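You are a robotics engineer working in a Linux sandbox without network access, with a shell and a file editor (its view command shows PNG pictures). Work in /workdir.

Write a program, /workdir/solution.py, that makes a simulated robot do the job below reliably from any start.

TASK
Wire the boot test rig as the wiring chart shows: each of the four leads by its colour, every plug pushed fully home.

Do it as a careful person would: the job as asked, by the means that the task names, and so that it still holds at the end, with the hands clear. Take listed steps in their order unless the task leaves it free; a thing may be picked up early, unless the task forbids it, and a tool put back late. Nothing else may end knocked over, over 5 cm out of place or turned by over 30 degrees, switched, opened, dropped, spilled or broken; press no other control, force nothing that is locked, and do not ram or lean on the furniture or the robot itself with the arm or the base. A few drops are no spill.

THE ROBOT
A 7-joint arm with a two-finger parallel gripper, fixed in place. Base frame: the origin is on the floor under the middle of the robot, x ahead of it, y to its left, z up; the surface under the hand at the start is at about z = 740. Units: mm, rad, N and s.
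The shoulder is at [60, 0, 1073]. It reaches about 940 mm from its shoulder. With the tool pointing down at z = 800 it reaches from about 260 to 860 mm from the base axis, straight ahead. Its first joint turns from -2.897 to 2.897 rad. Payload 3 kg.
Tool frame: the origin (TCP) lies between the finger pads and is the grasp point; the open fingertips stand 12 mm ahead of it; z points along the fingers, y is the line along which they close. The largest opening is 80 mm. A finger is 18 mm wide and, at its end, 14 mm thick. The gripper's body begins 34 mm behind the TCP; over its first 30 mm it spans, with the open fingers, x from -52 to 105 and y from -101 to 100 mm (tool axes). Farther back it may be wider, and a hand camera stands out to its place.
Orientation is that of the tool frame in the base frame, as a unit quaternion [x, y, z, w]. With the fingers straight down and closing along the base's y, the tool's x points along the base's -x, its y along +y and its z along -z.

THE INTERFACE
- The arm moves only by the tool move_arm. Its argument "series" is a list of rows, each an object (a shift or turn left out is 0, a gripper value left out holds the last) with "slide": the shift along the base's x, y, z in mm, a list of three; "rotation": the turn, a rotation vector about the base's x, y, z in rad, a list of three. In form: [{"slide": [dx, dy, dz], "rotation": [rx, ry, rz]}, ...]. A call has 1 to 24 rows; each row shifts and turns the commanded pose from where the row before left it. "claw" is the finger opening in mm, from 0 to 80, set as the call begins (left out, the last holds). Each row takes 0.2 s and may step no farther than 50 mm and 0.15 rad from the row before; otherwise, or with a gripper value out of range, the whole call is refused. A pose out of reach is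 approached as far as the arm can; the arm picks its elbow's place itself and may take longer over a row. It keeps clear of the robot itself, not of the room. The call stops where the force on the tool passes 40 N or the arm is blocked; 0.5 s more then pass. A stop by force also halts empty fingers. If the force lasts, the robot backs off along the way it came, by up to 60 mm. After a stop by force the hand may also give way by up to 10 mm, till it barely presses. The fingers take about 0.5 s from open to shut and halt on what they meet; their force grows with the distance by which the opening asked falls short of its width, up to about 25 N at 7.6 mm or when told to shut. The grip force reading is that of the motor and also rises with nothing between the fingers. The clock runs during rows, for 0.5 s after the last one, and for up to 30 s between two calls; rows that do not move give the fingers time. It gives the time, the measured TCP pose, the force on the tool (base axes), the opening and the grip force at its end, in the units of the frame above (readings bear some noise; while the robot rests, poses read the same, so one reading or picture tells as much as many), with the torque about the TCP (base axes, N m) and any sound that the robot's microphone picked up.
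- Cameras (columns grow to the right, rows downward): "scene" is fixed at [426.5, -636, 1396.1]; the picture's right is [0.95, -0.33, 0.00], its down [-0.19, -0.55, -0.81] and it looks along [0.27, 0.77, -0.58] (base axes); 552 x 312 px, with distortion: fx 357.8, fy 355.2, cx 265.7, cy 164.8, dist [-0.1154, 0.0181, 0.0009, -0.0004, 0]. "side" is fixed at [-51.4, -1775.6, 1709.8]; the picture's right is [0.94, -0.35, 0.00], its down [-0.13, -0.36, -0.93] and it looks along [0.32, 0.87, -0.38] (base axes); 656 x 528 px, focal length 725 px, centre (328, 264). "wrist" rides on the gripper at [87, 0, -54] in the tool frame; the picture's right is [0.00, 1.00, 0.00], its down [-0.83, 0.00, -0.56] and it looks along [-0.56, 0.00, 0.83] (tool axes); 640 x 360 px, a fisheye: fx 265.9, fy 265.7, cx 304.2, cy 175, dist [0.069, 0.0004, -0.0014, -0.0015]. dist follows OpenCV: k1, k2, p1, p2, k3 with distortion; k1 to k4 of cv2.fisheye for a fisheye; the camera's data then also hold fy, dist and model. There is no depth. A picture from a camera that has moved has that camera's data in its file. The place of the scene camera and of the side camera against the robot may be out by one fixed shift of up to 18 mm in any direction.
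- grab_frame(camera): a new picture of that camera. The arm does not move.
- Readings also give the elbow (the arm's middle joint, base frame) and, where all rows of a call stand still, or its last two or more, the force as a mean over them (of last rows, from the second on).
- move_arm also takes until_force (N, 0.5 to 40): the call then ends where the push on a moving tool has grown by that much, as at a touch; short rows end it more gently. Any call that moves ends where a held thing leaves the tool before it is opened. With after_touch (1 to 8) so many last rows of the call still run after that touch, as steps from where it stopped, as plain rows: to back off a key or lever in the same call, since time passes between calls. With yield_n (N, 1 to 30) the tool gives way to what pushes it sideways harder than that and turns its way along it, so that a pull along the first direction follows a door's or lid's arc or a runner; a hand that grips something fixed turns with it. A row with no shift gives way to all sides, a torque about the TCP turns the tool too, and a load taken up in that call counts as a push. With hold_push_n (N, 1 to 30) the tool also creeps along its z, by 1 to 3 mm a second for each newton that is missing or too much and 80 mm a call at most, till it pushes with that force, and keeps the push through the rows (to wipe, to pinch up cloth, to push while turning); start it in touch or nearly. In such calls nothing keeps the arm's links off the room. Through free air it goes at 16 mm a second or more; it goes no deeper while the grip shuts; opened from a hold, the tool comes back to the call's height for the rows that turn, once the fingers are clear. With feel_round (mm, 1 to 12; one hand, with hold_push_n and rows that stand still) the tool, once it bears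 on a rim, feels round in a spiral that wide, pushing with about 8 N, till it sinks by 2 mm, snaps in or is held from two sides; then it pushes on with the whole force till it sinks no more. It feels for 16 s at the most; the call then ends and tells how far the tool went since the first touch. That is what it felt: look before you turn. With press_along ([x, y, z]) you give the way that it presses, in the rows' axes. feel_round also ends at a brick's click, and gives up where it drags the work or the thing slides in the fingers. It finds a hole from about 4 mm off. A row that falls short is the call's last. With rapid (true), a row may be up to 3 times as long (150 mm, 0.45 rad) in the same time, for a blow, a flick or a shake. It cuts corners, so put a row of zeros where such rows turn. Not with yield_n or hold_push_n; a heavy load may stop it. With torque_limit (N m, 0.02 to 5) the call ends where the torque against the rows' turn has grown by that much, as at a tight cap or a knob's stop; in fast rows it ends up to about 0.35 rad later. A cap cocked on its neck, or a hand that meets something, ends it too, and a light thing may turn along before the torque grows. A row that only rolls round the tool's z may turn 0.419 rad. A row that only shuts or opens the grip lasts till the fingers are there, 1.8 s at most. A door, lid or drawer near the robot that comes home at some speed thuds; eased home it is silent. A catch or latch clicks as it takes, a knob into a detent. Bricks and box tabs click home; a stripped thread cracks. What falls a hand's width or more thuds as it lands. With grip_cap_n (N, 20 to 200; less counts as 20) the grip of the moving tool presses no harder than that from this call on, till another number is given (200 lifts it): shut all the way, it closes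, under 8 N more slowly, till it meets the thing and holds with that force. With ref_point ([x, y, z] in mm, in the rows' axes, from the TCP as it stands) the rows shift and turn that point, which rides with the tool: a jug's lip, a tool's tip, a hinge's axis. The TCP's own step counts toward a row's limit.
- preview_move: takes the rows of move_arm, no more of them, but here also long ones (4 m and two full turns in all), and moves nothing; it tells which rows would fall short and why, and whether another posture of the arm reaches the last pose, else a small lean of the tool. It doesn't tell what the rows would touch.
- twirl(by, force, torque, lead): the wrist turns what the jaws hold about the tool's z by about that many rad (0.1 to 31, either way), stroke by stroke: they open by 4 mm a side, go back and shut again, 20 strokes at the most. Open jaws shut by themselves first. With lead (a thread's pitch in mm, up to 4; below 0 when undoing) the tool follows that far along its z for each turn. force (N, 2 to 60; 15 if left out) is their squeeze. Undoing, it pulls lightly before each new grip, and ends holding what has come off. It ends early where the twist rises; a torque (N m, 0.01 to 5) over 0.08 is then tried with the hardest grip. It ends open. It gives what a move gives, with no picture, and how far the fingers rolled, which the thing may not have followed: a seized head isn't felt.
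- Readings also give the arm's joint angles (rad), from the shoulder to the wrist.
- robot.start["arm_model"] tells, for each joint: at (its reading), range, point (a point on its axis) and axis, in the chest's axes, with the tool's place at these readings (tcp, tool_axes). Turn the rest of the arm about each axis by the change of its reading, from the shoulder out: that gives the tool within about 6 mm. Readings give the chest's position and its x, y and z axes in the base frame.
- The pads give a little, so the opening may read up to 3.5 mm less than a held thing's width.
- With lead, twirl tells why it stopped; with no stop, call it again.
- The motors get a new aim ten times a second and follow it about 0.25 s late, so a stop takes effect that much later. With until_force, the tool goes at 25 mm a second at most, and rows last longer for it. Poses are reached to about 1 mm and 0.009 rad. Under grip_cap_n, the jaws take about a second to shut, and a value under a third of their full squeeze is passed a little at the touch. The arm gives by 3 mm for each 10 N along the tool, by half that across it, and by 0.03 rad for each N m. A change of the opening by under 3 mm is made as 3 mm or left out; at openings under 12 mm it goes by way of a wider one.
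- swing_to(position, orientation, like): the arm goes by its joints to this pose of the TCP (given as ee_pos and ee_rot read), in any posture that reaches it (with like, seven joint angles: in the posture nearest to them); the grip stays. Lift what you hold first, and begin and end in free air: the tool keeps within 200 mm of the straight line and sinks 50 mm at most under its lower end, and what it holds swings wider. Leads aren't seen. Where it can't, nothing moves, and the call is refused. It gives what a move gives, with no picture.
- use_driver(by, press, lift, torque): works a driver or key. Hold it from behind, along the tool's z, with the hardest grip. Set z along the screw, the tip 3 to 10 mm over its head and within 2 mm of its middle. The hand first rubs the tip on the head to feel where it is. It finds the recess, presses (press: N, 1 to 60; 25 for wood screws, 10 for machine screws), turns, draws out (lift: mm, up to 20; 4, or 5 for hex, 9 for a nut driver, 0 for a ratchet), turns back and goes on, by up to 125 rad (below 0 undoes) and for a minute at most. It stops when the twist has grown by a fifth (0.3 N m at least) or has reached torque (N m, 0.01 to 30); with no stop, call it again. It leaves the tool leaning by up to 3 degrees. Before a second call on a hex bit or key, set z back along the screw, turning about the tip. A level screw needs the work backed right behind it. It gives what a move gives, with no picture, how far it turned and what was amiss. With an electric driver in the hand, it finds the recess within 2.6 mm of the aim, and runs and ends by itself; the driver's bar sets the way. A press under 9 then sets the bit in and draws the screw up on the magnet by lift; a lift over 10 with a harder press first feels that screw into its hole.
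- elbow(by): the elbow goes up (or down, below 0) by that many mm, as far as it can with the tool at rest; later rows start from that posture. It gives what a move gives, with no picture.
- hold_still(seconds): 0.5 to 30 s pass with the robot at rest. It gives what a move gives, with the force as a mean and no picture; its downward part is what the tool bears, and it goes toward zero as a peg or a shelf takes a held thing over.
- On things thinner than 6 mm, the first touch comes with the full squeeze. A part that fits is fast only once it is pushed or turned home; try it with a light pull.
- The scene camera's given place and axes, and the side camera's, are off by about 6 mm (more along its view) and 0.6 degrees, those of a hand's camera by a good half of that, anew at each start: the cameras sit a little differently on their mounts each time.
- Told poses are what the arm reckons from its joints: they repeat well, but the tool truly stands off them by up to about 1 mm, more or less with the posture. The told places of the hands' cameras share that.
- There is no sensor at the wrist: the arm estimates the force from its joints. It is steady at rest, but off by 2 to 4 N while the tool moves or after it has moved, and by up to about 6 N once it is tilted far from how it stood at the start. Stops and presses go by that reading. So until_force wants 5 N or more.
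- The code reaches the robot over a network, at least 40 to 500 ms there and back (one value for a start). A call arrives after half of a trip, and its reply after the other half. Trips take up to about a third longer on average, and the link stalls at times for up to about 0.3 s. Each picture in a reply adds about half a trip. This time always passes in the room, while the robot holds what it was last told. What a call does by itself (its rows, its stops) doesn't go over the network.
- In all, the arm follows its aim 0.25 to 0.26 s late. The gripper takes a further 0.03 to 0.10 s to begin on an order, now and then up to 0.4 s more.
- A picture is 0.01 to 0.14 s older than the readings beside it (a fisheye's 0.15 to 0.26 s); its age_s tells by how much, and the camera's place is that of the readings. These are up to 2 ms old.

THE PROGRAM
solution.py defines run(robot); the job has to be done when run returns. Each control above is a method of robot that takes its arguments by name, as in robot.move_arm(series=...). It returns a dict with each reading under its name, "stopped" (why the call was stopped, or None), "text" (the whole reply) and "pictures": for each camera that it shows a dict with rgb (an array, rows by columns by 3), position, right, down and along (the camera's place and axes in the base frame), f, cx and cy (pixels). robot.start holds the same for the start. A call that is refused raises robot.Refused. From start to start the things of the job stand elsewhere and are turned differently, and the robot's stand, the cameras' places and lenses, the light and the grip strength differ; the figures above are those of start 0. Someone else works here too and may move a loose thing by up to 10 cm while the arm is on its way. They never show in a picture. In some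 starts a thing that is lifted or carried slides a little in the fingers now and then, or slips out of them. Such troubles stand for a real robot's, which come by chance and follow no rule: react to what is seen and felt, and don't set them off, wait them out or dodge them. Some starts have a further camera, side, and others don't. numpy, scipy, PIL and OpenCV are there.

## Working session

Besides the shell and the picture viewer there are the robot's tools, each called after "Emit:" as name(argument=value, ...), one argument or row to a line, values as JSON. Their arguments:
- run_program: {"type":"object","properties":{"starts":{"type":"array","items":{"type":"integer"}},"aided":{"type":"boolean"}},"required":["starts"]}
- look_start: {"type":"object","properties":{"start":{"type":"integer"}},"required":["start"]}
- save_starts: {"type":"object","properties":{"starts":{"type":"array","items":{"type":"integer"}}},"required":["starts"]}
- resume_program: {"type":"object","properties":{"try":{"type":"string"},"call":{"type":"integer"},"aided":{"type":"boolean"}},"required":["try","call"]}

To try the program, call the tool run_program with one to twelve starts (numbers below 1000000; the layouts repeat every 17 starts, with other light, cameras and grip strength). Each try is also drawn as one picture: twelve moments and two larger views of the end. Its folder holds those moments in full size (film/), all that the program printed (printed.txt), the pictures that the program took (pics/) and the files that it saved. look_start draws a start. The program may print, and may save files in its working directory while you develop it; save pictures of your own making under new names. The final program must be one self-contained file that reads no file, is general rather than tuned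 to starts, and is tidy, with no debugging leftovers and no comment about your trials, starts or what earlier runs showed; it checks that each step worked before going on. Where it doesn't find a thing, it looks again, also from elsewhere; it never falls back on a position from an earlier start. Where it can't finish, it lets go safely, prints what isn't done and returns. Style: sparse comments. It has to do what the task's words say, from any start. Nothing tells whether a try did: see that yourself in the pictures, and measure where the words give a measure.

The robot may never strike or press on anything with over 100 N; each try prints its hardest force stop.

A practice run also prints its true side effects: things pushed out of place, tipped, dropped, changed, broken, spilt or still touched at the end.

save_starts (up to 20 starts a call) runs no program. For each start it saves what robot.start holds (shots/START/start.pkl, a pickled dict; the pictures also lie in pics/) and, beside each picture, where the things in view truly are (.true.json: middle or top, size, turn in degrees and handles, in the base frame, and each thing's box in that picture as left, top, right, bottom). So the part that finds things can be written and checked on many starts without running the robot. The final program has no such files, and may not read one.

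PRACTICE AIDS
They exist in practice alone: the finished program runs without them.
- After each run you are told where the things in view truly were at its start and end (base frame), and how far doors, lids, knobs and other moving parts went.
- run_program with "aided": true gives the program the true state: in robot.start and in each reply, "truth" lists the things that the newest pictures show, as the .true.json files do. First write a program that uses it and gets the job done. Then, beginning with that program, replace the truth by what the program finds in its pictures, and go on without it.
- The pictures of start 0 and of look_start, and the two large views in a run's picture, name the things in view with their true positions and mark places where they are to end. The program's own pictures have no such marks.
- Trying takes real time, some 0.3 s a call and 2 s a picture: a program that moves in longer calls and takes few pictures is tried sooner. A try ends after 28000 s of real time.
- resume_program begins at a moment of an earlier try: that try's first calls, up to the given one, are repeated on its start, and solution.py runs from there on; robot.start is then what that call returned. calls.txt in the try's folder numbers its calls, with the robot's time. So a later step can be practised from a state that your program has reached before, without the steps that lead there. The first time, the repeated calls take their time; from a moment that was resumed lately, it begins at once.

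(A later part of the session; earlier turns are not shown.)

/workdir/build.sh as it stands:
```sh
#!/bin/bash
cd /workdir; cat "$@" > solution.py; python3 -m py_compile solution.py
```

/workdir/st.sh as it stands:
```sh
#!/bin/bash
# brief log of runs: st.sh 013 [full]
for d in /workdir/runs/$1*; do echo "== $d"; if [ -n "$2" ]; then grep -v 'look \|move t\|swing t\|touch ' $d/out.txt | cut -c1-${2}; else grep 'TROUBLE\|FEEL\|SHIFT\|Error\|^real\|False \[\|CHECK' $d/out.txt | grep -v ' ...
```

```bash
cd /workdir; ./st.sh 013 230
```

```text
== /workdir/runs/013_start0
STATE t 47.3 0 {'red': ([([-53.0, 63.0], -13, 0.63), ([-85.0, -65.0], -15, 0.58)], 368, True), 'black': ([([-62.0, 228.0], 14, 0.65), ([-32.0, 123.0], 15, 0.56)], 350, True), 'yellow': ([([-13.0, -403.0], -28, 0.64)], 328, False),
   PULL red [-202.59   45.49] 64.02 124.51 [-124.51    0.  ]
STATE t 102.6 0 {'red': ([([-192.0, -13.0], 5, 0.65), ([-182.0, 79.0], -6, 0.65)], 360, True), 'black': ([([-61.0, 228.0], 15, 0.7), ([-33.0, 121.0], 13, 0.65)], 348, True), 'yellow': ([([-14.0, -405.0], -30, 0.54)], 330, False), 
   PULL yellow [-129.2  -315.65] 63.82 212.1 [-212.1    0. ]
STATE t 134.6 0 {'red': ([([-183.0, 78.0], -7, 0.59), ([-190.0, -13.0], 7, 0.49)], 362, True), 'black': ([([-61.0, 228.0], 15, 0.75), ([-33.0, 121.0], 13, 0.66)], 350, True), 'yellow': ([([-224.0, -388.0], -19, 0.6), ([-153.0, -26
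   PULL yellow [-327.82 -290.96] 52.42 54.73 [-54.73   0.  ]
STATE t 164.7 0 {'red': ([([-182.0, 79.0], -7, 0.6), ([-190.0, -13.0], 6, 0.56)], 362, True), 'black': ([([-61.0, 229.0], 15, 0.75), ([-33.0, 122.0], 13, 0.65)], 350, True), 'yellow': ([([-271.0, -377.0], -17, 0.61), ([-209.0, -26
   TAKE white [ -73.5  -199.12] 24.58 0.86 to dock USB
   INSERT white dock USB True [ 9.27 -0.09  0.05]
STATE t 191.1 1 {'white': ([([-250.0, -26.0], 106, 0.67)], 414, True)}
STATE t 193.0 1 {'white': ([([-250.0, -26.0], 106, 0.69)], 432, True)}
STATE t 194.8 1 {'white': ([([-250.0, -27.0], 106, 0.67)], 442, True)}
STATE t 196.5 1 {'white': ([([-250.0, -26.0], 106, 0.68)], 446, True)}
real 271.1 cpu 35.77
== /workdir/runs/013_start1
STATE t 55.8 0 {'red': ([([-62.0, 131.0], -13, 0.75), ([-98.0, 4.0], -17, 0.72)], 364, True), 'black': ([([-120.0, 184.0], -5, 0.78), ([-108.0, 292.0], -4, 0.57)], 354, True), 'yellow': ([([-69.0, -190.0], 12, 0.71), ([-36.0, -336
   PULL yellow [-190.53 -291.23] 101.28 172.3 [-172.3    0. ]
STATE t 92.5 0 {'red': ([([-97.0, 5.0], -15, 0.7), ([-73.0, 131.0], -17, 0.58)], 356, True), 'black': ([([-109.0, 292.0], -4, 0.79), ([-121.0, 182.0], -7, 0.7)], 352, True), 'yellow': ([([-206.0, -334.0], 9, 0.69), ([-232.0, -216.
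   TAKE white [-115.5    72.75] -3.72 0.89 to boot USB
   INSERT white boot USB True [8.5  0.35 0.29]
STATE t 123.5 1 {'white': ([([-131.0, -129.0], -4, 0.81)], 440, True)}
   TAKE white [-131.62 -127.12] -2.29 0.89 to dock USB
   INSERT white dock USB True [ 9.37 -0.09  0.44]
STATE t 158.1 2 {'red': ([([-62.0, 130.0], -14, 0.76), ([-98.0, 3.0], -17, 0.72)], 366, True), 'black': ([([-121.0, 183.0], -6, 0.85), ([-110.0, 294.0], -2, 0.81)], 346, True), 'yellow': ([([-207.0, -335.0], 9, 0.72), ([-231.0, -2
   PULL black [-250.94  233.3 ] 84.01 97.7 [-97.7   0. ]
STATE t 193.1 2 {'red': ([([-62.0, 130.0], -14, 0.77), ([-98.0, 3.0], -17, 0.72)], 366, True), 'black': ([([-222.0, 181.0], -5, 0.82), ([-204.0, 286.0], -7, 0.78)], 348, True), 'yellow': ([([-207.0, -334.0], 9, 0.72), ([-231.0, -2
   TAKE red [-63.37 130.24] -14.58 0.89 to supply +
   INSERT red supply + False [ 5.32  0.19 -0.09]
   FEEL red supply + True [12.62  0.21  1.71]
STATE t 230.9 3 {'red': ([([-93.0, 12.0], -59, 0.71)], 374, True)}
   TAKE red [-94.25  16.32] -59.14 0.87 to boot IN+
   INSERT red boot IN+ True [ 1.097e+01  3.600e-01 -1.000e-02]
STATE t 267.4 4 {'black': ([([-204.0, 286.0], -7, 0.83), ([-222.0, 181.0], -5, 0.79)], 346, True), 'yellow': ([([-207.0, -334.0], 9, 0.73), ([-231.0, -216.0], 0, 0.67)], 388, True)}
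   TAKE black [-221.24  181.22] -4.56 0.91 to boot IN-
   INSERT black boot IN- True [10.87  0.28 -1.48]
STATE t 300.5 5 {'black': ([([-179.0, 243.0], 87, 0.83)], 276, True)}
   TAKE black [-179.25  241.12] 88.57 0.92 to supply -
   INSERT black supply - False [ 3.31  0.32 -0.49]
   FEEL black supply - True [11.11  0.53  1.41]
STATE t 340.0 6 {'yellow': ([([-206.0, -334.0], 9, 0.72), ([-231.0, -216.0], -1, 0.67)], 388, True)}
   SHIFT yellow [-277.81 -216.  ] -0.0 [-250. -240.] 30.0
STATE t 362.8 6 {'yellow': ([([-252.0, -241.0], 30, 0.73), ([-206.0, -338.0], 44, 0.7)], 384, True)}
   TAKE yellow [-252.14 -241.12] 29.43 0.92 to boot SENSE
   TROUBLE the fingers did not come down on the table
STATE t 382.2 6 {'yellow': ([([-251.0, -241.0], 30, 0.74), ([-206.0, -337.0], 44, 0.71)], 384, True)}
   TAKE yellow [-251.8  -241.12] 29.43 0.92 to boot SENSE
   TROUBLE the fingers did not come down on the table
STATE t 402.4 6 {'yellow': ([([-251.0, -241.0], 30, 0.74), ([-206.0, -337.0], 44, 0.71)], 384, True)}
   TAKE yellow [-252.05 -241.  ] 29.43 0.92 to boot SENSE
   TROUBLE the fingers did not come down on the table
STATE t 423.9 6 {'yellow': ([([-252.0, -241.0], 30, 0.74), ([-206.0, -337.0], 44, 0.69)], 384, True)}
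   TAKE yellow [-251.89 -241.12] 29.43 0.92 to boot SENSE
   TROUBLE the fingers did not come down on the table
real 478.01 cpu 33.18
== /workdir/runs/013_start4
STATE t 42.2 0 {'red': ([([-60.0, 55.0], -5, 0.73), ([-75.0, -76.0], -8, 0.5)], 368, True), 'black': ([([-107.0, 113.0], -31, 0.82), ([-49.0, 208.0], -29, 0.73)], 348, True), 'yellow': ([([-89.0, -150.0], 24, 0.66), ([-30.0, -288.
   PULL red [-201.7    27.88] 67.67 149.44 [-149.44    0.  ]
STATE t 69.8 0 {'red': ([([-202.0, -50.0], -2, 0.71), ([-210.0, 52.0], -8, 0.61)], 362, True), 'black': ([([-47.0, 206.0], -30, 0.77), ([-105.0, 112.0], -33, 0.65)], 350, True), 'yellow': ([([-89.0, -149.0], 24, 0.72), ([-40.0, -2
   PULL black [-193.07  228.43] 57.37 88.07 [-88.07   0.  ]
STATE t 95.3 0 {'red': ([([-201.0, -50.0], -3, 0.72), ([-209.0, 52.0], -7, 0.63)], 364, True), 'black': ([([-128.0, 228.0], -17, 0.73), ([-173.0, 142.0], -15, 0.69)], 348, True), 'yellow': ([([-89.0, -150.0], 23, 0.74), ([-46.0, -
   TAKE black [-173.56  142.18] -15.16 0.9 to boot IN-
   INSERT black boot IN- True [11.19  0.23 -0.19]
STATE t 121.9 1 {'black': ([([-121.0, 224.0], 58, 0.74)], 328, True)}
   TAKE black [-122.    223.75] 58.28 0.91 to supply -
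   INSERT black supply - False [ 4.53  0.12 -1.15]
   FEEL black supply - True [12.53 -0.37  1.85]
STATE t 158.9 2 {'red': ([([-201.0, -50.0], -2, 0.72), ([-209.0, 53.0], -5, 0.69)], 362, True), 'yellow': ([([-89.0, -150.0], 23, 0.73), ([-43.0, -294.0], 19, 0.5)], 372, True), 'white': ([([-74.0, -230.0], -1, 0.79), ([-90.0, -28
   PULL white [-179.26 -229.96] -11.49 135.44 [-135.44    0.  ]
STATE t 182.1 2 {'red': ([([-201.0, -50.0], 3, 0.72), ([-210.0, 54.0], -5, 0.69)], 362, True), 'yellow': ([([-163.0, -274.0], 28, 0.83), ([-255.0, -172.0], 23, 0.73)], 384, True), 'white': ([([-211.0, -238.0], -2, 0.74), ([-139.0,
   PULL white [-311.62 -129.86] 58.23 71.19 [-71.19   0.  ]
STATE t 204.9 2 {'red': ([([-230.0, -66.0], 2, 0.79), ([-209.0, 54.0], -3, 0.67)], 366, True), 'yellow': ([([-255.0, -171.0], 23, 0.73), ([-160.0, -274.0], 27, 0.7)], 388, True), 'white': ([([-200.0, -55.0], -1, 0.77), ([-245.0, -
   SHIFT yellow [-296.19 -189.27] 23.64 [-210. -160.] 30.0
STATE t 227.7 2 {'red': ([([-230.0, -66.0], 2, 0.78), ([-209.0, 54.0], -4, 0.7)], 366, True), 'yellow': ([([-161.0, -274.0], 28, 0.69), ([-209.0, -159.0], 24, 0.63)], 388, True), 'white': ([([-200.0, -55.0], -2, 0.78), ([-245.0, -
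   TAKE yellow [-162.29 -273.88] 28.57 0.91 to meter V
   INSERT yellow meter V True [13.17 -0.2  -0.55]
STATE t 255.2 3 {'yellow': ([([-211.0, -136.0], 49, 0.62)], 388, True)}
   TAKE yellow [-211.28 -136.76] 48.85 0.81 to boot SENSE
   INSERT yellow boot SENSE True [11.74  0.46 -0.62]
STATE t 281.8 4 {'red': ([([-230.0, -68.0], -2, 0.78), ([-209.0, 52.0], -7, 0.76)], 366, True), 'white': ([([-201.0, -57.0], -4, 0.82), ([-246.0, -223.0], -1, 0.66)], 438, True)}
STATE t 284.0 4 {'red': ([([-230.0, -68.0], -2, 0.78), ([-209.0, 52.0], -7, 0.76)], 366, True), 'white': ([([-201.0, -57.0], -4, 0.82), ([-246.0, -223.0], -1, 0.66)], 438, True)}
STATE t 286.1 4 {'red': ([([-230.0, -68.0], -2, 0.78), ([-209.0, 52.0], -7, 0.76)], 366, True), 'white': ([([-201.0, -57.0], -4, 0.82), ([-246.0, -223.0], -1, 0.66)], 438, True)}
STATE t 287.9 4 {'red': ([([-230.0, -68.0], -2, 0.77), ([-209.0, 52.0], -7, 0.75)], 366, True), 'white': ([([-201.0, -57.0], -4, 0.81), ([-246.0, -223.0], -1, 0.65)], 438, True)}
real 390.16 cpu 37.55
== /workdir/runs/013_start9
STATE t 43.2 0 {'red': ([([-59.0, 30.0], 14, 0.6), ([-28.0, -96.0], 13, 0.58)], 368, True), 'black': ([([-99.0, 310.0], 13, 0.68), ([-75.0, 203.0], 12, 0.66)], 350, True), 'yellow': ([([-23.0, -339.0], 36, 0.51), ([65.0, -463.0], 
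   PULL black [-205.67  191.92] -48.38 135.1 [-135.1    0. ]
STATE t 70.9 0 {'red': ([([-27.0, -98.0], 12, 0.71), ([-60.0, 31.0], 16, 0.68)], 366, True), 'black': ([([-224.0, 280.0], -1, 0.77), ([-206.0, 182.0], 1, 0.65)], 348, True), 'yellow': ([([-24.0, -339.0], 36, 0.68), ([63.0, -463.0]
   PULL red [-181.83  -68.24] 107.13 107.56 [-107.56    0.  ]
STATE t 101.5 0 {'red': ([([-162.0, 9.0], 3, 0.63), ([-134.0, -104.0], 6, 0.6)], 368, True), 'black': ([([-223.0, 281.0], -1, 0.76), ([-206.0, 182.0], 1, 0.67)], 348, True), 'yellow': ([([-24.0, -340.0], 36, 0.69), ([63.0, -464.0]
   SHIFT red [-207.26    6.  ] 1.05 [-190.   20.] 30.0
STATE t 130.8 0 {'red': ([([-134.0, -105.0], 16, 0.6), ([-190.0, 18.0], 25, 0.58)], 366, True), 'black': ([([-224.0, 280.0], -1, 0.78), ([-207.0, 182.0], 1, 0.69)], 348, True), 'yellow': ([([-24.0, -340.0], 36, 0.69), ([63.0, -464
   TAKE red [-190.81   16.99] 24.01 0.88 to supply +
   INSERT red supply + False [ 5.07  0.17 -0.44]
   FEEL red supply + True [12.57 -0.43  1.86]
STATE t 164.5 1 {'red': ([([-145.0, -38.0], -90, 0.62)], 328, True)}
   SHIFT red [-144.      7.42] 89.59 [-170.  100.] -30.0
STATE t 187.2 1 {'red': ([([-187.0, 92.0], -65, 0.7)], 382, True)}
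   SHIFT red [-206.13  133.26] -63.45 [-170.  120.] -30.0
STATE t 207.3 1 {'red': ([([-175.0, 111.0], -52, 0.67)], 374, True)}
   SHIFT red [-201.81  146.71] -52.26 [-170.  160.] 0.0
STATE t 227.8 1 {'red': ([([-188.0, 134.0], -45, 0.65)], 366, True)}
STATE t 229.7 1 {'red': ([([-188.0, 134.0], -45, 0.64)], 366, True)}
STATE t 231.6 1 {'red': ([([-188.0, 134.0], -45, 0.64)], 366, True)}
STATE t 233.4 1 {'red': ([([-188.0, 134.0], -45, 0.65)], 366, True)}
real 312.33 cpu 33.24
```

```bash
cd /workdir && ls && cat b.sh st.sh && cat src/a_base.py src/b_rig.py
```

```text
__pycache__
b.sh
build.sh
exp_base.py
geo.py
mont.py
off.py
pics
runs
shots
show.py
solution.py
src
st.sh
start0
t1.py
t10.py
t11.py
t12.py
t13.py
t14.py
t15.py
t2.py
t3.py
t4.py
t5.py
t6.py
t7.py
t8.py
t9.py
v
#!/bin/bash
cd /workdir; ./build.sh src/[a-m]_*.py src/z_dev.py
#!/bin/bash
# brief log of runs: st.sh 013 [full]
for d in /workdir/runs/$1*; do echo "== $d"; if [ -n "$2" ]; then grep -v 'look \|move t\|swing t\|touch ' $d/out.txt | cut -c1-${2}; else grep 'TROUBLE\|FEEL\|SHIFT\|Error\|^real\|False \[\|CHECK' $d/out.txt | grep -v 'move t'| cut -c1-160; fi; done
"""Wire the boot test rig: find the sockets and the leads, then plug in every end."""
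import itertools

import cv2
import numpy as np
from scipy import ndimage, sparse
from scipy.optimize import least_squares
from scipy.sparse.csgraph import dijkstra
from scipy.spatial.transform import Rotation

UP = np.array([0.0, 0.0, 1.0])

# The rig's frame: origin on the mat under the middle of the boot unit's panel,
# x into the instruments, y to the left. Lengths in mm.
MAT_LEVEL = 742.0
SOCKET_HEIGHT = 42.0
# name: (middle y, width, height, depth, panel colour)
UNITS = {
    "supply": (211, 146, 120, 135, (160, 165, 150)),
    "boot": (0, 205, 90, 125, (28, 65, 125)),
    "meter": (-195, 122, 108, 130, (150, 112, 15)),
    "dock": (-340, 98, 72, 125, (40, 45, 47)),
}
# name: (unit, y, colour of the surround)
SOCKETS = {
    "supply +": ("supply", 256, (160, 35, 30)),
    "supply GND": ("supply", 211, (35, 130, 55)),
    "supply -": ("supply", 166, (30, 32, 34)),
    "boot IN+": ("boot", 72, (160, 35, 30)),
    "boot IN-": ("boot", 24, (30, 32, 34)),
    "boot SENSE": ("boot", -24, (175, 155, 25)),
    "boot USB": ("boot", -72, (150, 160, 165)),
    "meter A": ("meter", -168, (115, 125, 120)),
    "meter V": ("meter", -222, (115, 125, 120)),
    "dock USB": ("dock", -340, (150, 160, 165)),
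}
CHART = {
    "red": ("supply +", "boot IN+"),
    "black": ("supply -", "boot IN-"),
    "yellow": ("boot SENSE", "meter V"),
    "white": ("boot USB", "dock USB"),
}
# Each lead's length between the middles of its plugs.
LENGTHS = {"red": 366, "black": 350, "yellow": 390, "white": 441}
MAT_COLOUR = (53, 82, 66)
TABLE_COLOUR = (98, 103, 104)
LEAD_COLOURS = {"red": (145, 55, 50), "black": (29, 34, 32), "yellow": (165, 135, 42), "white": (168, 171, 163)}
BLACK_SHEEN = (54, 55, 54)
# The plugs' bodies: length, width, and how far the metal stands out ahead.
PLUGS = {"red": (30, 10.5, 11), "black": (30, 10.5, 11), "yellow": (30, 10.5, 11), "white": (27, 16, 9)}


class Trouble(Exception):
    """A step did not work."""


def unit(v):
    return v / np.maximum(np.linalg.norm(v, axis=-1, keepdims=True), 1e-9)


def wrap(angle):
    return (angle + np.pi) % (2 * np.pi) - np.pi


def heading(yaw):
    return np.array([np.cos(yaw), np.sin(yaw), 0.0])


def frame(yaw, pitch=0.0, roll=0.0):
    """Axes with x along the heading; a positive pitch raises x."""
    return Rotation.from_euler("ZYX", [yaw, -pitch, roll]).as_matrix()


def tool_axes(yaw, pitch):
    """Fingers down, swung towards the heading by pitch, with the camera trailing."""
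    return frame(yaw, pitch) * [-1, 1, -1]


def box_points(lo, hi, n=2):
    return np.array(list(itertools.product(*(np.linspace(a, b, n) for a, b in zip(lo, hi)))))


def sample(image, uv, outside=0.0):
    flat = uv.reshape(-1, 2).astype(np.float32)
    count = len(flat)
    flat = np.pad(flat, ((0, -count % 1024), (0, 0))).reshape(-1, 1024, 2)
    out = cv2.remap(image, flat, None, cv2.INTER_LINEAR, borderValue=(outside,) * 4)
    return out.reshape(-1, *image.shape[2:])[:count].reshape(uv.shape[:-1] + image.shape[2:])


def tint(rgb):
    """Two colour ratios and the brightness, in logarithms."""
    c = np.log(np.asarray(rgb, np.float32) + 12)
    return np.stack([c[..., 0] - c[..., 1], c[..., 2] - c[..., 1], 0.5 * c.mean(-1)], -1)


def camera_axes(picture):
    return Rotation.from_matrix(np.array([picture["right"], picture["down"], picture["along"]]).T).as_matrix()


class View:
    """A picture of the fisheye wrist camera, with its geometry."""

    def __init__(self, picture, tool_at, tool, opening, mount):
        self.rgb = np.asarray(picture["rgb"], np.float32)
        self.focal = np.array([picture["f"], picture.get("fy", picture["f"])])
        self.centre = np.array([picture["cx"], picture["cy"]])
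        self.bend = np.append(np.asarray(picture["dist"], float)[3::-1], 1.0)
        self.told_axes = camera_axes(picture)
        self.tool_at, self.tool, self.opening = tool_at, tool, opening
        self.remount(mount)
        self.clear = self.unhidden()

    def remount(self, mount):
        self.at = self.tool_at + self.told_axes @ mount[:3]
        self.axes = self.told_axes @ Rotation.from_rotvec(mount[3:]).as_matrix()

    def project(self, points):
        q = (points - self.at) @ self.axes
        r = np.maximum(np.hypot(q[..., 0], q[..., 1]), 1e-9)
        angle = np.minimum(np.arctan2(r, q[..., 2]), 1.6)
        scale = angle * np.polyval(self.bend, angle ** 2) / r
        return self.centre + self.focal * q[..., :2] * scale[..., None]

    def outline(self, mask, points, value):
        hull = cv2.convexHull(np.round(self.project(points)).astype(np.int32))
        cv2.fillConvexPoly(mask, hull, value)

    def unhidden(self):
        """1 where the picture shows the room rather than the hand or the lens's rim."""
        rows, cols = np.indices(self.rgb.shape[:2])
        mask = (np.hypot(cols - self.centre[0], rows - self.centre[1]) < 1.14 * self.focal[0]).astype(np.float32)
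        gap = self.opening / 2
        parts = [box_points((-22, y, -56), (22, y + 26, -31)) for y in range(-104, 104, 26)]
        for side in (1, -1):
            parts.append(box_points((-10, gap - 3.5, -9), (10.5, gap + 17, 14), 3) * [1, side, 1])
            parts.append(box_points((-12, gap + 2, -36), (13, gap + 31, -6), 3) * [1, side, 1])
        for part in parts:
            self.outline(mask, self.tool_at + part @ self.tool.T, 0)
        return mask


class Arm:
    """Moves by absolute poses and keeps track of the commanded one."""

    def __init__(self, robot):
        self.robot = robot
        self.reading = robot.start
        self.aim_at, self.aim = self.at, self.axes
        self.start_pose = self.at, self.axes
        self.model = {key: np.array(robot.start["arm_model"][key], float) for key in ("at", "range", "point", "axis")}
        self.model["point"] = robot.start["chest position"] + self.model["point"] @ robot.start["chest axes"]
        self.model["axis"] = self.model["axis"] @ robot.start["chest axes"]
        # The camera's offset from the TCP and its turn, in its own told axes.
        picture = robot.grab_frame(camera="wrist")["pictures"]["wrist"]
        self.mount = np.append((picture["position"] - self.at) @ camera_axes(picture), np.zeros(3))

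    @property
    def at(self):
        return np.array(self.reading["ee_pos"], float)

    @property
    def axes(self):
        return Rotation.from_quat(self.reading["ee_rot"]).as_matrix()

    @property
    def opening(self):
        return self.reading["gripper_width"]

    def heard(self, sound):
        return any(line.startswith("heard") and sound in line for line in self.reading["text"].splitlines())

    def posture(self, at, axes):
        """Joint angles that reach a pose with the elbow up, or None."""
        def errors(joints):
            place, turned = self.start_pose
            turns = Rotation.from_rotvec(self.model["axis"] * (joints - self.model["at"])[:, None]).as_matrix()
            for point, turn in zip(self.model["point"][::-1], turns[::-1]):
                place, turned = point + turn @ (place - point), turn @ turned
            return np.concatenate([place - at, 200 * (turned - axes).ravel(), joints[2:3]])

        lo, hi = (self.model["range"] + [0.08, -0.08]).T
        lo[2:4], hi[2] = (-0.4, 0.75), 0.4
        bearing = np.arctan2(*(at - self.model["point"][0])[1::-1])
        guess = [bearing, 0.4, 0, 2.0, 0, 0.8, bearing - np.arctan2(-axes[1, 0], -axes[0, 0])]
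        fit = least_squares(errors, np.clip(guess, lo + 0.01, hi - 0.01), bounds=(lo, hi), max_nfev=40)
        return fit.x if np.abs(fit.fun).max() < 1 else None

    def swing(self, at, axes):
        """Goes by the joints, which also keeps the elbow from drifting; False if it can't."""
        like = self.posture(at, axes)
        if like is None:
            return False
        try:
            self.reading = self.robot.swing_to(position=at.tolist(), like=like.tolist(),
                                               orientation=Rotation.from_matrix(axes).as_quat().tolist())
        except self.robot.Refused:
            return False
        self.aim_at, self.aim = (self.at, self.axes) if self.reading["stopped"] else (at, axes)
        return not self.reading["stopped"]

    def rows_to(self, poses, step):
        rows, at, axes = [], self.aim_at, self.aim
        for goal, goal_axes in poses:
            goal_axes = axes if goal_axes is None else goal_axes
            shift = goal - at
            turn = Rotation.from_matrix(goal_axes @ axes.T).as_rotvec()
            count = int(np.ceil(max(np.linalg.norm(shift) / step, np.linalg.norm(turn) / 0.12, 1)))
            rows += [{"slide": (shift / count).tolist(), "rotation": (turn / count).tolist()}] * count
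            at, axes = goal, goal_axes
        return rows

    def send(self, rows, **options):
        """Runs the rows; False if they were stopped or fell short."""
        for first in range(0, len(rows), 24):
            part = rows[first:first + 24]
            self.reading = self.robot.move_arm(series=part, **options)
            for row in part:
                self.aim_at = self.aim_at + row["slide"]
                self.aim = Rotation.from_rotvec(row["rotation"]).as_matrix() @ self.aim
            miss = np.linalg.norm(self.aim_at - self.at)
            skew = Rotation.from_matrix(self.aim @ self.axes.T).magnitude()
            if self.reading["stopped"] or miss > 6 or skew > 0.05:
                self.aim_at = self.at
                if skew > 0.015:
                    self.aim = self.axes
                return False
        return True

    def through(self, poses, step=40, rest=1, **options):
        return self.send(self.rows_to(poses, step) + self.still(rest), **options)

    def go(self, at, axes=None, **options):
        return self.through([(np.asarray(at, float), axes)], **options)

    def shift(self, by, **options):
        return self.go(self.aim_at + by, **options)

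    def still(self, count):
        return [{"slide": [0.0] * 3, "rotation": [0.0] * 3}] * count

    def grip(self, opening):
        self.send(self.still(2), claw=float(opening))

    def look(self):
        picture = self.robot.grab_frame(camera="wrist")["pictures"]["wrist"]
        return View(picture, self.at, self.axes, self.opening, self.mount)


PAD_CORNER = np.array([7.5, 10.0, -3.9])


class Rig:
    """The place of the row of instruments and of each socket."""

    def __init__(self, origin, yaw):
        self.origin, self.yaw = np.asarray(origin, float), yaw
        self.sockets = {name: self.world((0, y, SOCKET_HEIGHT)) for name, (_, y, _) in SOCKETS.items()}

    def world(self, points):
        return self.origin + np.asarray(points, float) @ frame(self.yaw).T

    def local(self, points):
        return (np.asarray(points, float) - self.origin) @ frame(self.yaw)

    def housings(self, margin):
        """The lowest and highest corner of each instrument, in the rig's frame."""
        return [(np.array([0, y - width / 2, 0]) - margin, np.array([depth, y + width / 2, height]) + margin)
                for y, width, height, depth, _ in UNITS.values()]


def panel_samples():
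    points, colours = [], []
    for owner, y, colour in SOCKETS.values():
        for a in np.arange(6) * np.pi / 3:
            points += [(0, y + r * np.cos(a), SOCKET_HEIGHT + 0.9 * r * np.sin(a)) for r in (6, 14)]
            colours += [colour, UNITS[owner][4]]
    for middle, width, _, _, colour in UNITS.values():
        for y in middle + np.linspace(-1, 1, 7) * (width / 2 - 6):
            points += [(0, y, 7), (0, y, 58), (-9, y, 0)]
            colours += [colour, colour, np.multiply(MAT_COLOUR, 1.15)]
    return np.array(points, float), tint(colours)


def rig_mismatch(view, image, places):
    points, colours = panel_samples()
    costs = []
    for chunk in np.array_split(places, len(places) // 1000 + 1):
        x, y, yaw = chunk.T
        c, s = np.cos(yaw)[:, None], np.sin(yaw)[:, None]
        world = np.stack([x[:, None] + c * points[:, 0] - s * points[:, 1],
                          y[:, None] + s * points[:, 0] + c * points[:, 1],
                          np.broadcast_to(MAT_LEVEL + points[:, 2], (len(x), len(points)))], -1)
        error = sample(image, view.project(world), 9.0) - colours
        error[..., 2] -= np.clip(np.median(error[..., 2], axis=1), -0.4, 0.4)[:, None]
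        costs.append(np.minimum(np.linalg.norm(error, axis=-1), 0.7).mean(1))
    return np.concatenate(costs)


def spot_rig(view):
    """The row's rough place, from the colours of its panels."""
    image = tint(view.rgb)
    image[view.clear == 0] = 9.0
    ranges = [np.arange(560, 960, 12), np.arange(-250, 550, 16), np.radians(np.arange(-12, 13, 4))]
    for steps in ((3, 4, 0.017), (1, 1.3, 0.005), None):
        places = np.array(list(itertools.product(*ranges)))
        costs = rig_mismatch(view, image, places)
        best = places[costs.argmin()]
        if steps:
            ranges = [b + s * np.arange(-5, 6) for b, s in zip(best, steps)]
    return Rig((best[0], best[1], MAT_LEVEL), best[2]), costs.min()


def socket_pixel(view, rig, name, reach):
    """Where the picture shows the middle of a socket, or None."""
    owner, _, colour = SOCKETS[name]
    middle, pitch = rig.sockets[name], 0.4
    sight = middle - view.at
    if unit(sight) @ heading(rig.yaw) < 0.42 or np.linalg.norm(sight) > 380:
        return None
    across = heading(rig.yaw + np.pi / 2)
    size = 30 + int(reach / pitch)
    down, side = np.mgrid[-size:size + 1, -size:size + 1] * pitch
    uv = view.project(middle + side[..., None] * across + down[..., None] * UP)
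    if sample(view.clear, uv[size - 30:size + 31:5, size - 30:size + 31:5]).min() < 1:
        return None
    v, u = np.abs(np.mgrid[-29:30, -29:30] * pitch)
    if "USB" in name:
        outer, inner = np.maximum(u - 10, v - 6), np.maximum(u - 6.7, v - 3.1)
    else:
        outer, inner = np.hypot(u, v) - 8.5, np.hypot(u, v) - 2.3
    model = np.array(UNITS[owner][4], float)
    for edge, paint in ((outer, colour), (inner, (25, 28, 28))):
        cover = np.clip(0.5 - edge / 1.2, 0, 1)[..., None]
        model = model * (1 - cover) + cover * np.array(paint)
    match = cv2.matchTemplate(np.sqrt(sample(view.rgb, uv)), np.sqrt(model).astype(np.float32), cv2.TM_CCOEFF_NORMED)
    row, col = np.unravel_index(match.argmax(), match.shape)
    if match[row, col] < 0.7 or not (0 < row < len(match) - 1 and 0 < col < len(match) - 1):
        return None
    peak = [i + 0.5 * (a - c) / (a - 2 * b + c) - (len(match) - 1) / 2
            for i, (a, b, c) in ((col, match[row, col - 1:col + 2]), (row, match[row - 1:row + 2, col]))]
    return view.project(middle + pitch * (peak[0] * across + peak[1] * UP))


def pad_corner(view, side):
    """The corner where a dark pad meets its light finger, as a point in space."""
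    corner = (PAD_CORNER + [0, view.opening / 2, 0]) * [1, side, 1] + [0, 0.5, 0]
    return view.tool_at + view.tool @ corner


def pad_pixel(view, image, side):
    corner = pad_corner(view, side)
    middle = view.project(corner)
    light, dark = [], []
    for way in (-view.tool[:, 0], view.tool[:, 2]):
        edge = view.project(corner + np.linspace(1.5, 13, 14)[:, None] * way)
        normal = unit(edge[-1] - edge[0])[::-1] * [1, -1]
        normal *= np.sign(normal[0]) * side
        light.append(edge + 1.3 * normal)
        dark.append(edge - 1.3 * normal)
    best = np.zeros(2)
    for reach, step in ((30, 1), (1, 0.1)):
        shifts = best + box_points((-reach, -reach), (reach, reach), int(2 * reach / step) + 1)
        bright, dim = (sample(image, np.array(p) + shifts[:, None, None]) for p in (light, dark))
        best = shifts[np.sqrt(np.maximum(bright - dim, 0)).mean(-1).prod(-1).argmax()]
    return middle + best


def refine_rig(rig, views, mount):
    """Fits the sockets and the camera's seat on the hand to all the views together."""
    names, told = list(SOCKETS), mount
    drawn = np.array([(0, SOCKETS[n][1], SOCKET_HEIGHT) for n in names], float)
    image = cv2.GaussianBlur(np.mean([view.rgb.mean(-1) for view in views], axis=0), (0, 0), 0.7)
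    pads = np.array([pad_pixel(views[0], image, side) for side in (1, -1)])
    corners = np.array([pad_corner(views[0], side) for side in (1, -1)])
    for reach in (20, 4):
        seen = []
        for view in views:
            found = {i: socket_pixel(view, rig, n, reach) for i, n in enumerate(names)}
            found = {i: uv for i, uv in found.items() if uv is not None}
            if found:
                seen.append((view, list(found), np.array(list(found.values()))))
        counts = np.bincount([i for _, which, _ in seen for i in which], minlength=len(names))
        if (counts >= 2).sum() < (6 if reach > 4 else len(names)):
            raise Trouble("too few sockets seen")

        def unpack(p):
            return p[6:9] + (drawn + p[10:40].reshape(-1, 3)) @ frame(p[9]).T

        def errors(p):
            points, out = unpack(p), [(p[:6] - told) / [3, 3, 6, 0.006, 0.006, 0.006], p[10:40] / 0.4]
            views[0].remount(p[:6])
            miss = (views[0].project(corners) - pads).ravel() / 0.6
            out.append(miss / (1 + (miss / 3) ** 2) ** 0.25)
            for (view, which, uv), wobble in zip(seen, p[40:].reshape(-1, 6)):
                view.remount(p[:6] + wobble)
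                miss = (view.project(points[which]) - uv).ravel() / 0.25
                out += [miss / (1 + (miss / 3) ** 2) ** 0.25, wobble[:3] / 0.35, wobble[3:] / 0.001]
            return np.concatenate(out)

        start = np.concatenate([mount, rig.origin, [rig.yaw], np.zeros(30 + 6 * len(seen))])
        fit = least_squares(errors, start, x_scale="jac", max_nfev=25).x
        mount, rig = fit[:6], Rig(fit[6:9], fit[9])
        rig.sockets = dict(zip(names, unpack(fit)))
        for view in views:
            view.remount(mount)
    return rig, mount


def find_rig(arm):
    # Hand places in the rig's frame, with heading and pitch in degrees.
    close_ups = [(-95, 250, 120, -10, 20), (-80, 215, 115, 18, 22), (-65, 150, 160, 0, 0), (-80, 40, 110, -20, 26),
                 (-85, -60, 125, 20, 18), (-65, -250, 160, 0, 0), (-80, -290, 115, -20, 22), (-90, -370, 120, 15, 20)]
    for x, y, z in ((480, 120, 1000), (440, 280, 1040), (440, -60, 1040), (520, 120, 960)):
        arm.through([(np.array([*arm.aim_at[:2], max(arm.aim_at[2], 960)]), None),
                     (np.array([x, y, z], float), tool_axes(0, np.radians(18)))], claw=80.0)
        rig, mismatch = spot_rig(arm.look())
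        if mismatch > 0.47:
            continue
        views = []
        for *at, yaw, pitch in close_ups:
            arm.go(rig.world(at), tool_axes(rig.yaw + np.radians(yaw), np.radians(pitch)), rest=2)
            views.append(arm.look())
        try:
            rig, arm.mount = refine_rig(rig, views, arm.mount)
            return rig
        except Trouble as trouble:
            print(trouble)
    raise Trouble("the instruments were not found")
```

```bash
cd /workdir && cat src/c_see.py
```

```text
class Plug:
    """A loose plug: the middle of its body and its heading, in the rig's frame."""

    def __init__(self, colour, at, yaw, score):
        self.colour, self.at, self.yaw, self.score = colour, np.asarray(at, float), yaw, score


def greenness(rgb):
    c = np.log(np.asarray(rgb, np.float32) + 4)
    return c[..., 1] - (c[..., 0] + c[..., 2]) / 2


def blur(image, sigma):
    return cv2.GaussianBlur(image, (0, 0), sigma)


def lead_cover(image, valid, step):
    """How much of each cell of a top view is covered by each lead's colour, and where the mat is."""
    filler = blur(image * valid[..., None], 12 / step) / (blur(valid, 12 / step)[..., None] + 1e-6)
    filled = np.where(valid[..., None] > 0, image, filler)
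    ground = cv2.medianBlur(np.clip(filled, 0, 255).astype(np.uint8), int(22 / step) * 2 + 1).astype(np.float32)
    mat = np.clip((greenness(ground) - 0.08) / 0.16, 0, 1)[..., None]
    expected = mat * np.float32(MAT_COLOUR) + (1 - mat) * np.float32(TABLE_COLOUR)
    colour = blur(filled, 0.6 / step) / blur((ground + 1) / expected, 3 / step)
    change = colour - expected
    paints = [np.float32(c) for c in (*LEAD_COLOURS.values(), BLACK_SHEEN, MAT_COLOUR)] + [0.87 * expected]
    amounts, misses = [], []
    for paint in paints:
        way = paint - expected
        amount = np.clip((change * way).sum(-1) / ((way ** 2).sum(-1) + 1), 0, 1.3)
        amounts.append(np.minimum(amount, 1))
        misses.append(np.linalg.norm(change - amount[..., None] * way, axis=-1))
    misses = np.array(misses)
    odds = np.exp((misses.min(0) - misses) / 2)
    red, dark, yellow, white, sheen = (np.array(amounts) * odds / odds.sum(0))[:5]
    # Shadows on the mat stay green, black does not; the other leads' shaded flanks are left out.
    mat = mat[..., 0]
    grey = np.clip((0.27 - greenness(colour)) / 0.14, 0, 1)
    black = np.clip((dark + sheen - 0.35) / 0.55, 0, 1) * (1 - mat + mat * grey)
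    neutral = (np.ptp(colour, axis=-1) < 0.3 * colour.mean(-1)) & (colour.mean(-1) < 125)
    black = np.maximum(black, np.minimum(ndimage.grey_closing(black, int(3 / step) * 2 + 1), grey * mat * neutral))
    red, yellow, white = np.array([red, yellow, white]) * (1 - black)
    flanks = ndimage.maximum_filter(red + yellow + white, int(2.5 / step) * 2 + 1)
    return np.array([red, black * np.clip(1.7 - 2.5 * flanks, 0, 1), yellow, white]), mat


class TopView:
    """What some views show of a part of the table, as a grid in the rig's frame."""

    def __init__(self, rig, lo, hi, step, height=4.0):
        self.rig, self.lo, self.step = rig, np.asarray(lo, float), step
        x, y = np.meshgrid(*(np.arange(a, b, step) for a, b in zip(lo, hi)), indexing="ij")
        self.xy = np.stack([x, y], -1)
        self.points = rig.world(np.stack([x, y, np.full_like(x, height)], -1)).astype(np.float32)
        self.sums = np.zeros((len(LEAD_COLOURS) + 2, *x.shape), np.float32)
        self.blend()

    def blend(self):
        self.seen = self.sums[0] > 1e-9
        self.mat, *cover = self.sums[1:] / (self.sums[0] + 1e-12)
        self.cover = dict(zip(LEAD_COLOURS, cover))

    def add(self, view):
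        clear = view.clear.copy()
        for box in self.rig.housings(1.5):
            view.outline(clear, self.rig.world(box_points(*box, 5)), 0)
        sight = view.at - self.points
        steep = unit(sight)[..., 2] > 0.6
        for part in ndimage.find_objects(steep.astype(int)):
            uv, sight = view.project(self.points[part]), sight[part]
            valid = ((sample(clear, uv) > 0.99) & steep[part]).astype(np.float32)
            cover, mat = lead_cover(sample(view.rgb, uv), valid, self.step)
            inset = np.minimum(ndimage.distance_transform_edt(valid) * self.step / 15, 1)
            weight = inset * (100 * sight[..., 2] / (sight ** 2).sum(-1)) ** 6
            self.sums[(..., *part)] += np.array([np.ones_like(mat), mat, *cover]) * weight
        self.blend()
        return self

    def read(self, layer, xy, outside=0.0):
        return sample(layer.astype(np.float32), ((xy[..., :2] - self.lo) / self.step)[..., ::-1], outside)

    def plug_fit(self, colour, at, yaw):
        """Near 1 where a plug of that colour lies so; both arguments may be arrays."""
        length, width, _ = PLUGS[colour]
        front, side = length / 2, width / 2
        zones = [(0.2, (-front - 26, -0.7), (-front - 2, 0.7)), (-0.3, (front + 13, -1.5), (front + 22, 1.5))]
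        for s in (1, -1):
            zones += [(0.3, (1 - front, s * side * 0.5), (front - 1, s * (side - 0.5))),
                      (-0.3, (-front, s * (side + 1)), (front, s * (side + 3.5))),
                      (0.1, (front - 5, s * side * 0.5), (front, s * (side - 1))),
                      (-0.1, (front, s * side * 0.5), (front + 5, s * (side - 1))),
                      (-0.08, (-front - 7, s * (side - 0.7)), (-front, s * side))]
        c, s = np.cos(yaw)[..., None], np.sin(yaw)[..., None]
        score = 0
        for weight, lo, hi in zones:
            u, v = np.array(list(itertools.product(np.linspace(lo[0], hi[0], 8), np.linspace(lo[1], hi[1], 4)))).T
            xy = at[..., None, :] + np.stack([c * u - s * v, s * u + c * v], -1)
            score = score + weight * self.read(self.cover[colour], xy).mean(-1)
        return score

    def plugs(self, colour):
        """The plugs of one colour, the surest first."""
        thick = blur(self.cover[colour], PLUGS[colour][1] / 3 / self.step)
        peaks = (thick == ndimage.maximum_filter(thick, int(9 / self.step))) & (thick > 0.4)
        found = []
        for at in self.xy[peaks][np.argsort(-thick[peaks])[:12]]:
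            poses = np.array([(*(at + d * heading(yaw)[:2]), yaw)
                              for yaw in np.radians(np.arange(-180, 180, 10)) for d in range(-12, 13, 4)])
            for size in (2.0, 2.0, 1.0, 1.0, 0.5, 0.25, 0.0):
                scores = self.plug_fit(colour, poses[:, :2], poses[:, 2])
                best = poses[scores.argmax()]
                poses = best + box_points((-1, -1, -0.04), (1, 1, 0.04), 5) * size
            # A bend in the cable goes on ahead; a plug ends there.
            ahead = best[:2] + 32 * np.array([heading(best[2] + a)[:2] for a in np.linspace(-1.3, 1.3, 40)])
            score = scores.max() - 0.18 * self.read(self.cover[colour], ahead).max()
            found.append(Plug(colour, best[:2], wrap(best[2]), score))
        kept = []
        for plug in sorted(found, key=lambda p: -p.score):
            if plug.score > 0.4 and all(np.linalg.norm(plug.at - k.at) > 30 or np.abs((plug.at - k.at) @ heading(k.yaw + np.pi / 2)[:2]) > 9 for k in kept):
                kept.append(plug)
        return kept

    def trace(self, colour, plugs):
        """The run of a lead from end to end, a point each 2 mm; None if it isn't seen."""
        skip = round(2 / self.step)
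        own = blur(self.cover[colour], 1 / self.step)[::skip, ::skip]
        other = sum(c for name, c in self.cover.items() if name != colour)[::skip, ::skip]
        gap = ndimage.distance_transform_edt(own < 0.35) * 2
        inside = (gap <= 4) | ((gap <= 18) & ndimage.binary_dilation(other > 0.3))
        parts, count = ndimage.label(inside, np.ones((3, 3)))
        sizes = np.bincount(parts[own > 0.35], minlength=count + 1)
        if sizes.max() < 60:
            return None
        ends = [tuple(np.round((p.at - self.lo) / 2).astype(int)) for p in plugs]
        inside = (parts == (parts[ends[0]] if ends else sizes.argmax())) if len(ends) < 2 else gap < 40
        number = np.cumsum(inside).reshape(inside.shape) - 1
        cells = np.argwhere(inside)
        toll = (1 / (0.05 + np.maximum(own, 0.3 * other) ** 2))[inside]
        links = []
        for way in ((0, 1), (1, 0), (1, 1), (1, -1)):
            near = np.clip(cells + way, 0, np.array(inside.shape) - 1)
            a = np.flatnonzero(inside[tuple(near.T)])
            b = number[tuple(near[a].T)]
            links.append((a, b, (toll[a] + toll[b]) * np.hypot(*way)))
        a, b, cost = map(np.concatenate, zip(*links))
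        graph = sparse.csr_matrix((cost, (a, b)), (len(cells),) * 2)

        def farthest(node):
            far, before = dijkstra(graph, False, node, return_predecessors=True)
            return np.where((own[inside] > 0.35) & np.isfinite(far), far, -1).argmax(), before

        first = number[ends[0]] if ends else farthest(own[inside].argmax())[0]
        last, before = farthest(first)
        path = [number[ends[1]] if len(ends) > 1 else last]
        while before[path[-1]] >= 0:
            path.append(before[path[-1]])
        if path[-1] != first or len(path) < 15:
            return None
        line = ndimage.gaussian_filter1d(self.lo + 2.0 * cells[path[::-1]], 2, axis=0, mode="nearest")
        along = np.append(0, np.cumsum(np.linalg.norm(np.diff(line, axis=0), axis=1)))
        return np.stack([np.interp(np.arange(0, along[-1], 2), along, c) for c in line.T], -1)


class Lead:
    """A lead with one or two loose ends, as a top view shows it."""

    def __init__(self, top, colour, ends):
        self.top, self.colour = top, colour
        found = top.plugs(colour)[:4]
        shortest = LENGTHS[colour] - 30 if ends == 2 else 130
        for self.plugs in itertools.combinations(found, ends):
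            self.line = top.trace(colour, self.plugs)
            self.whole = self.line is not None and shortest < 2 * len(self.line) < LENGTHS[colour] + 70 - 20 * ends
            if self.whole:
                return
        self.plugs = [p for p in found[:1] if p.score > 0.5]
        self.line, self.whole = top.trace(colour, self.plugs), False

    def is_under(self, other):
        """Whether the other lead hides this one where their runs meet."""
        meeting = np.linalg.norm(self.line[:, None] - other.line, axis=-1).min(1) < 5
        hidden = self.top.read(self.top.cover[other.colour] - self.top.cover[self.colour], self.line) > 0.3
        return (meeting & hidden).any()

    def left_to_right(self):
        """The two plugs in the order that leaves no twist in the loop."""
        way = np.diff(self.line[::4], axis=0)
        first, last = self.plugs
        angles = np.unwrap([first.yaw + np.pi, *np.arctan2(way[:, 1], way[:, 0]), last.yaw])
        return self.plugs if angles[-1] - angles[0] + first.yaw - last.yaw > 0 else self.plugs[::-1]
```

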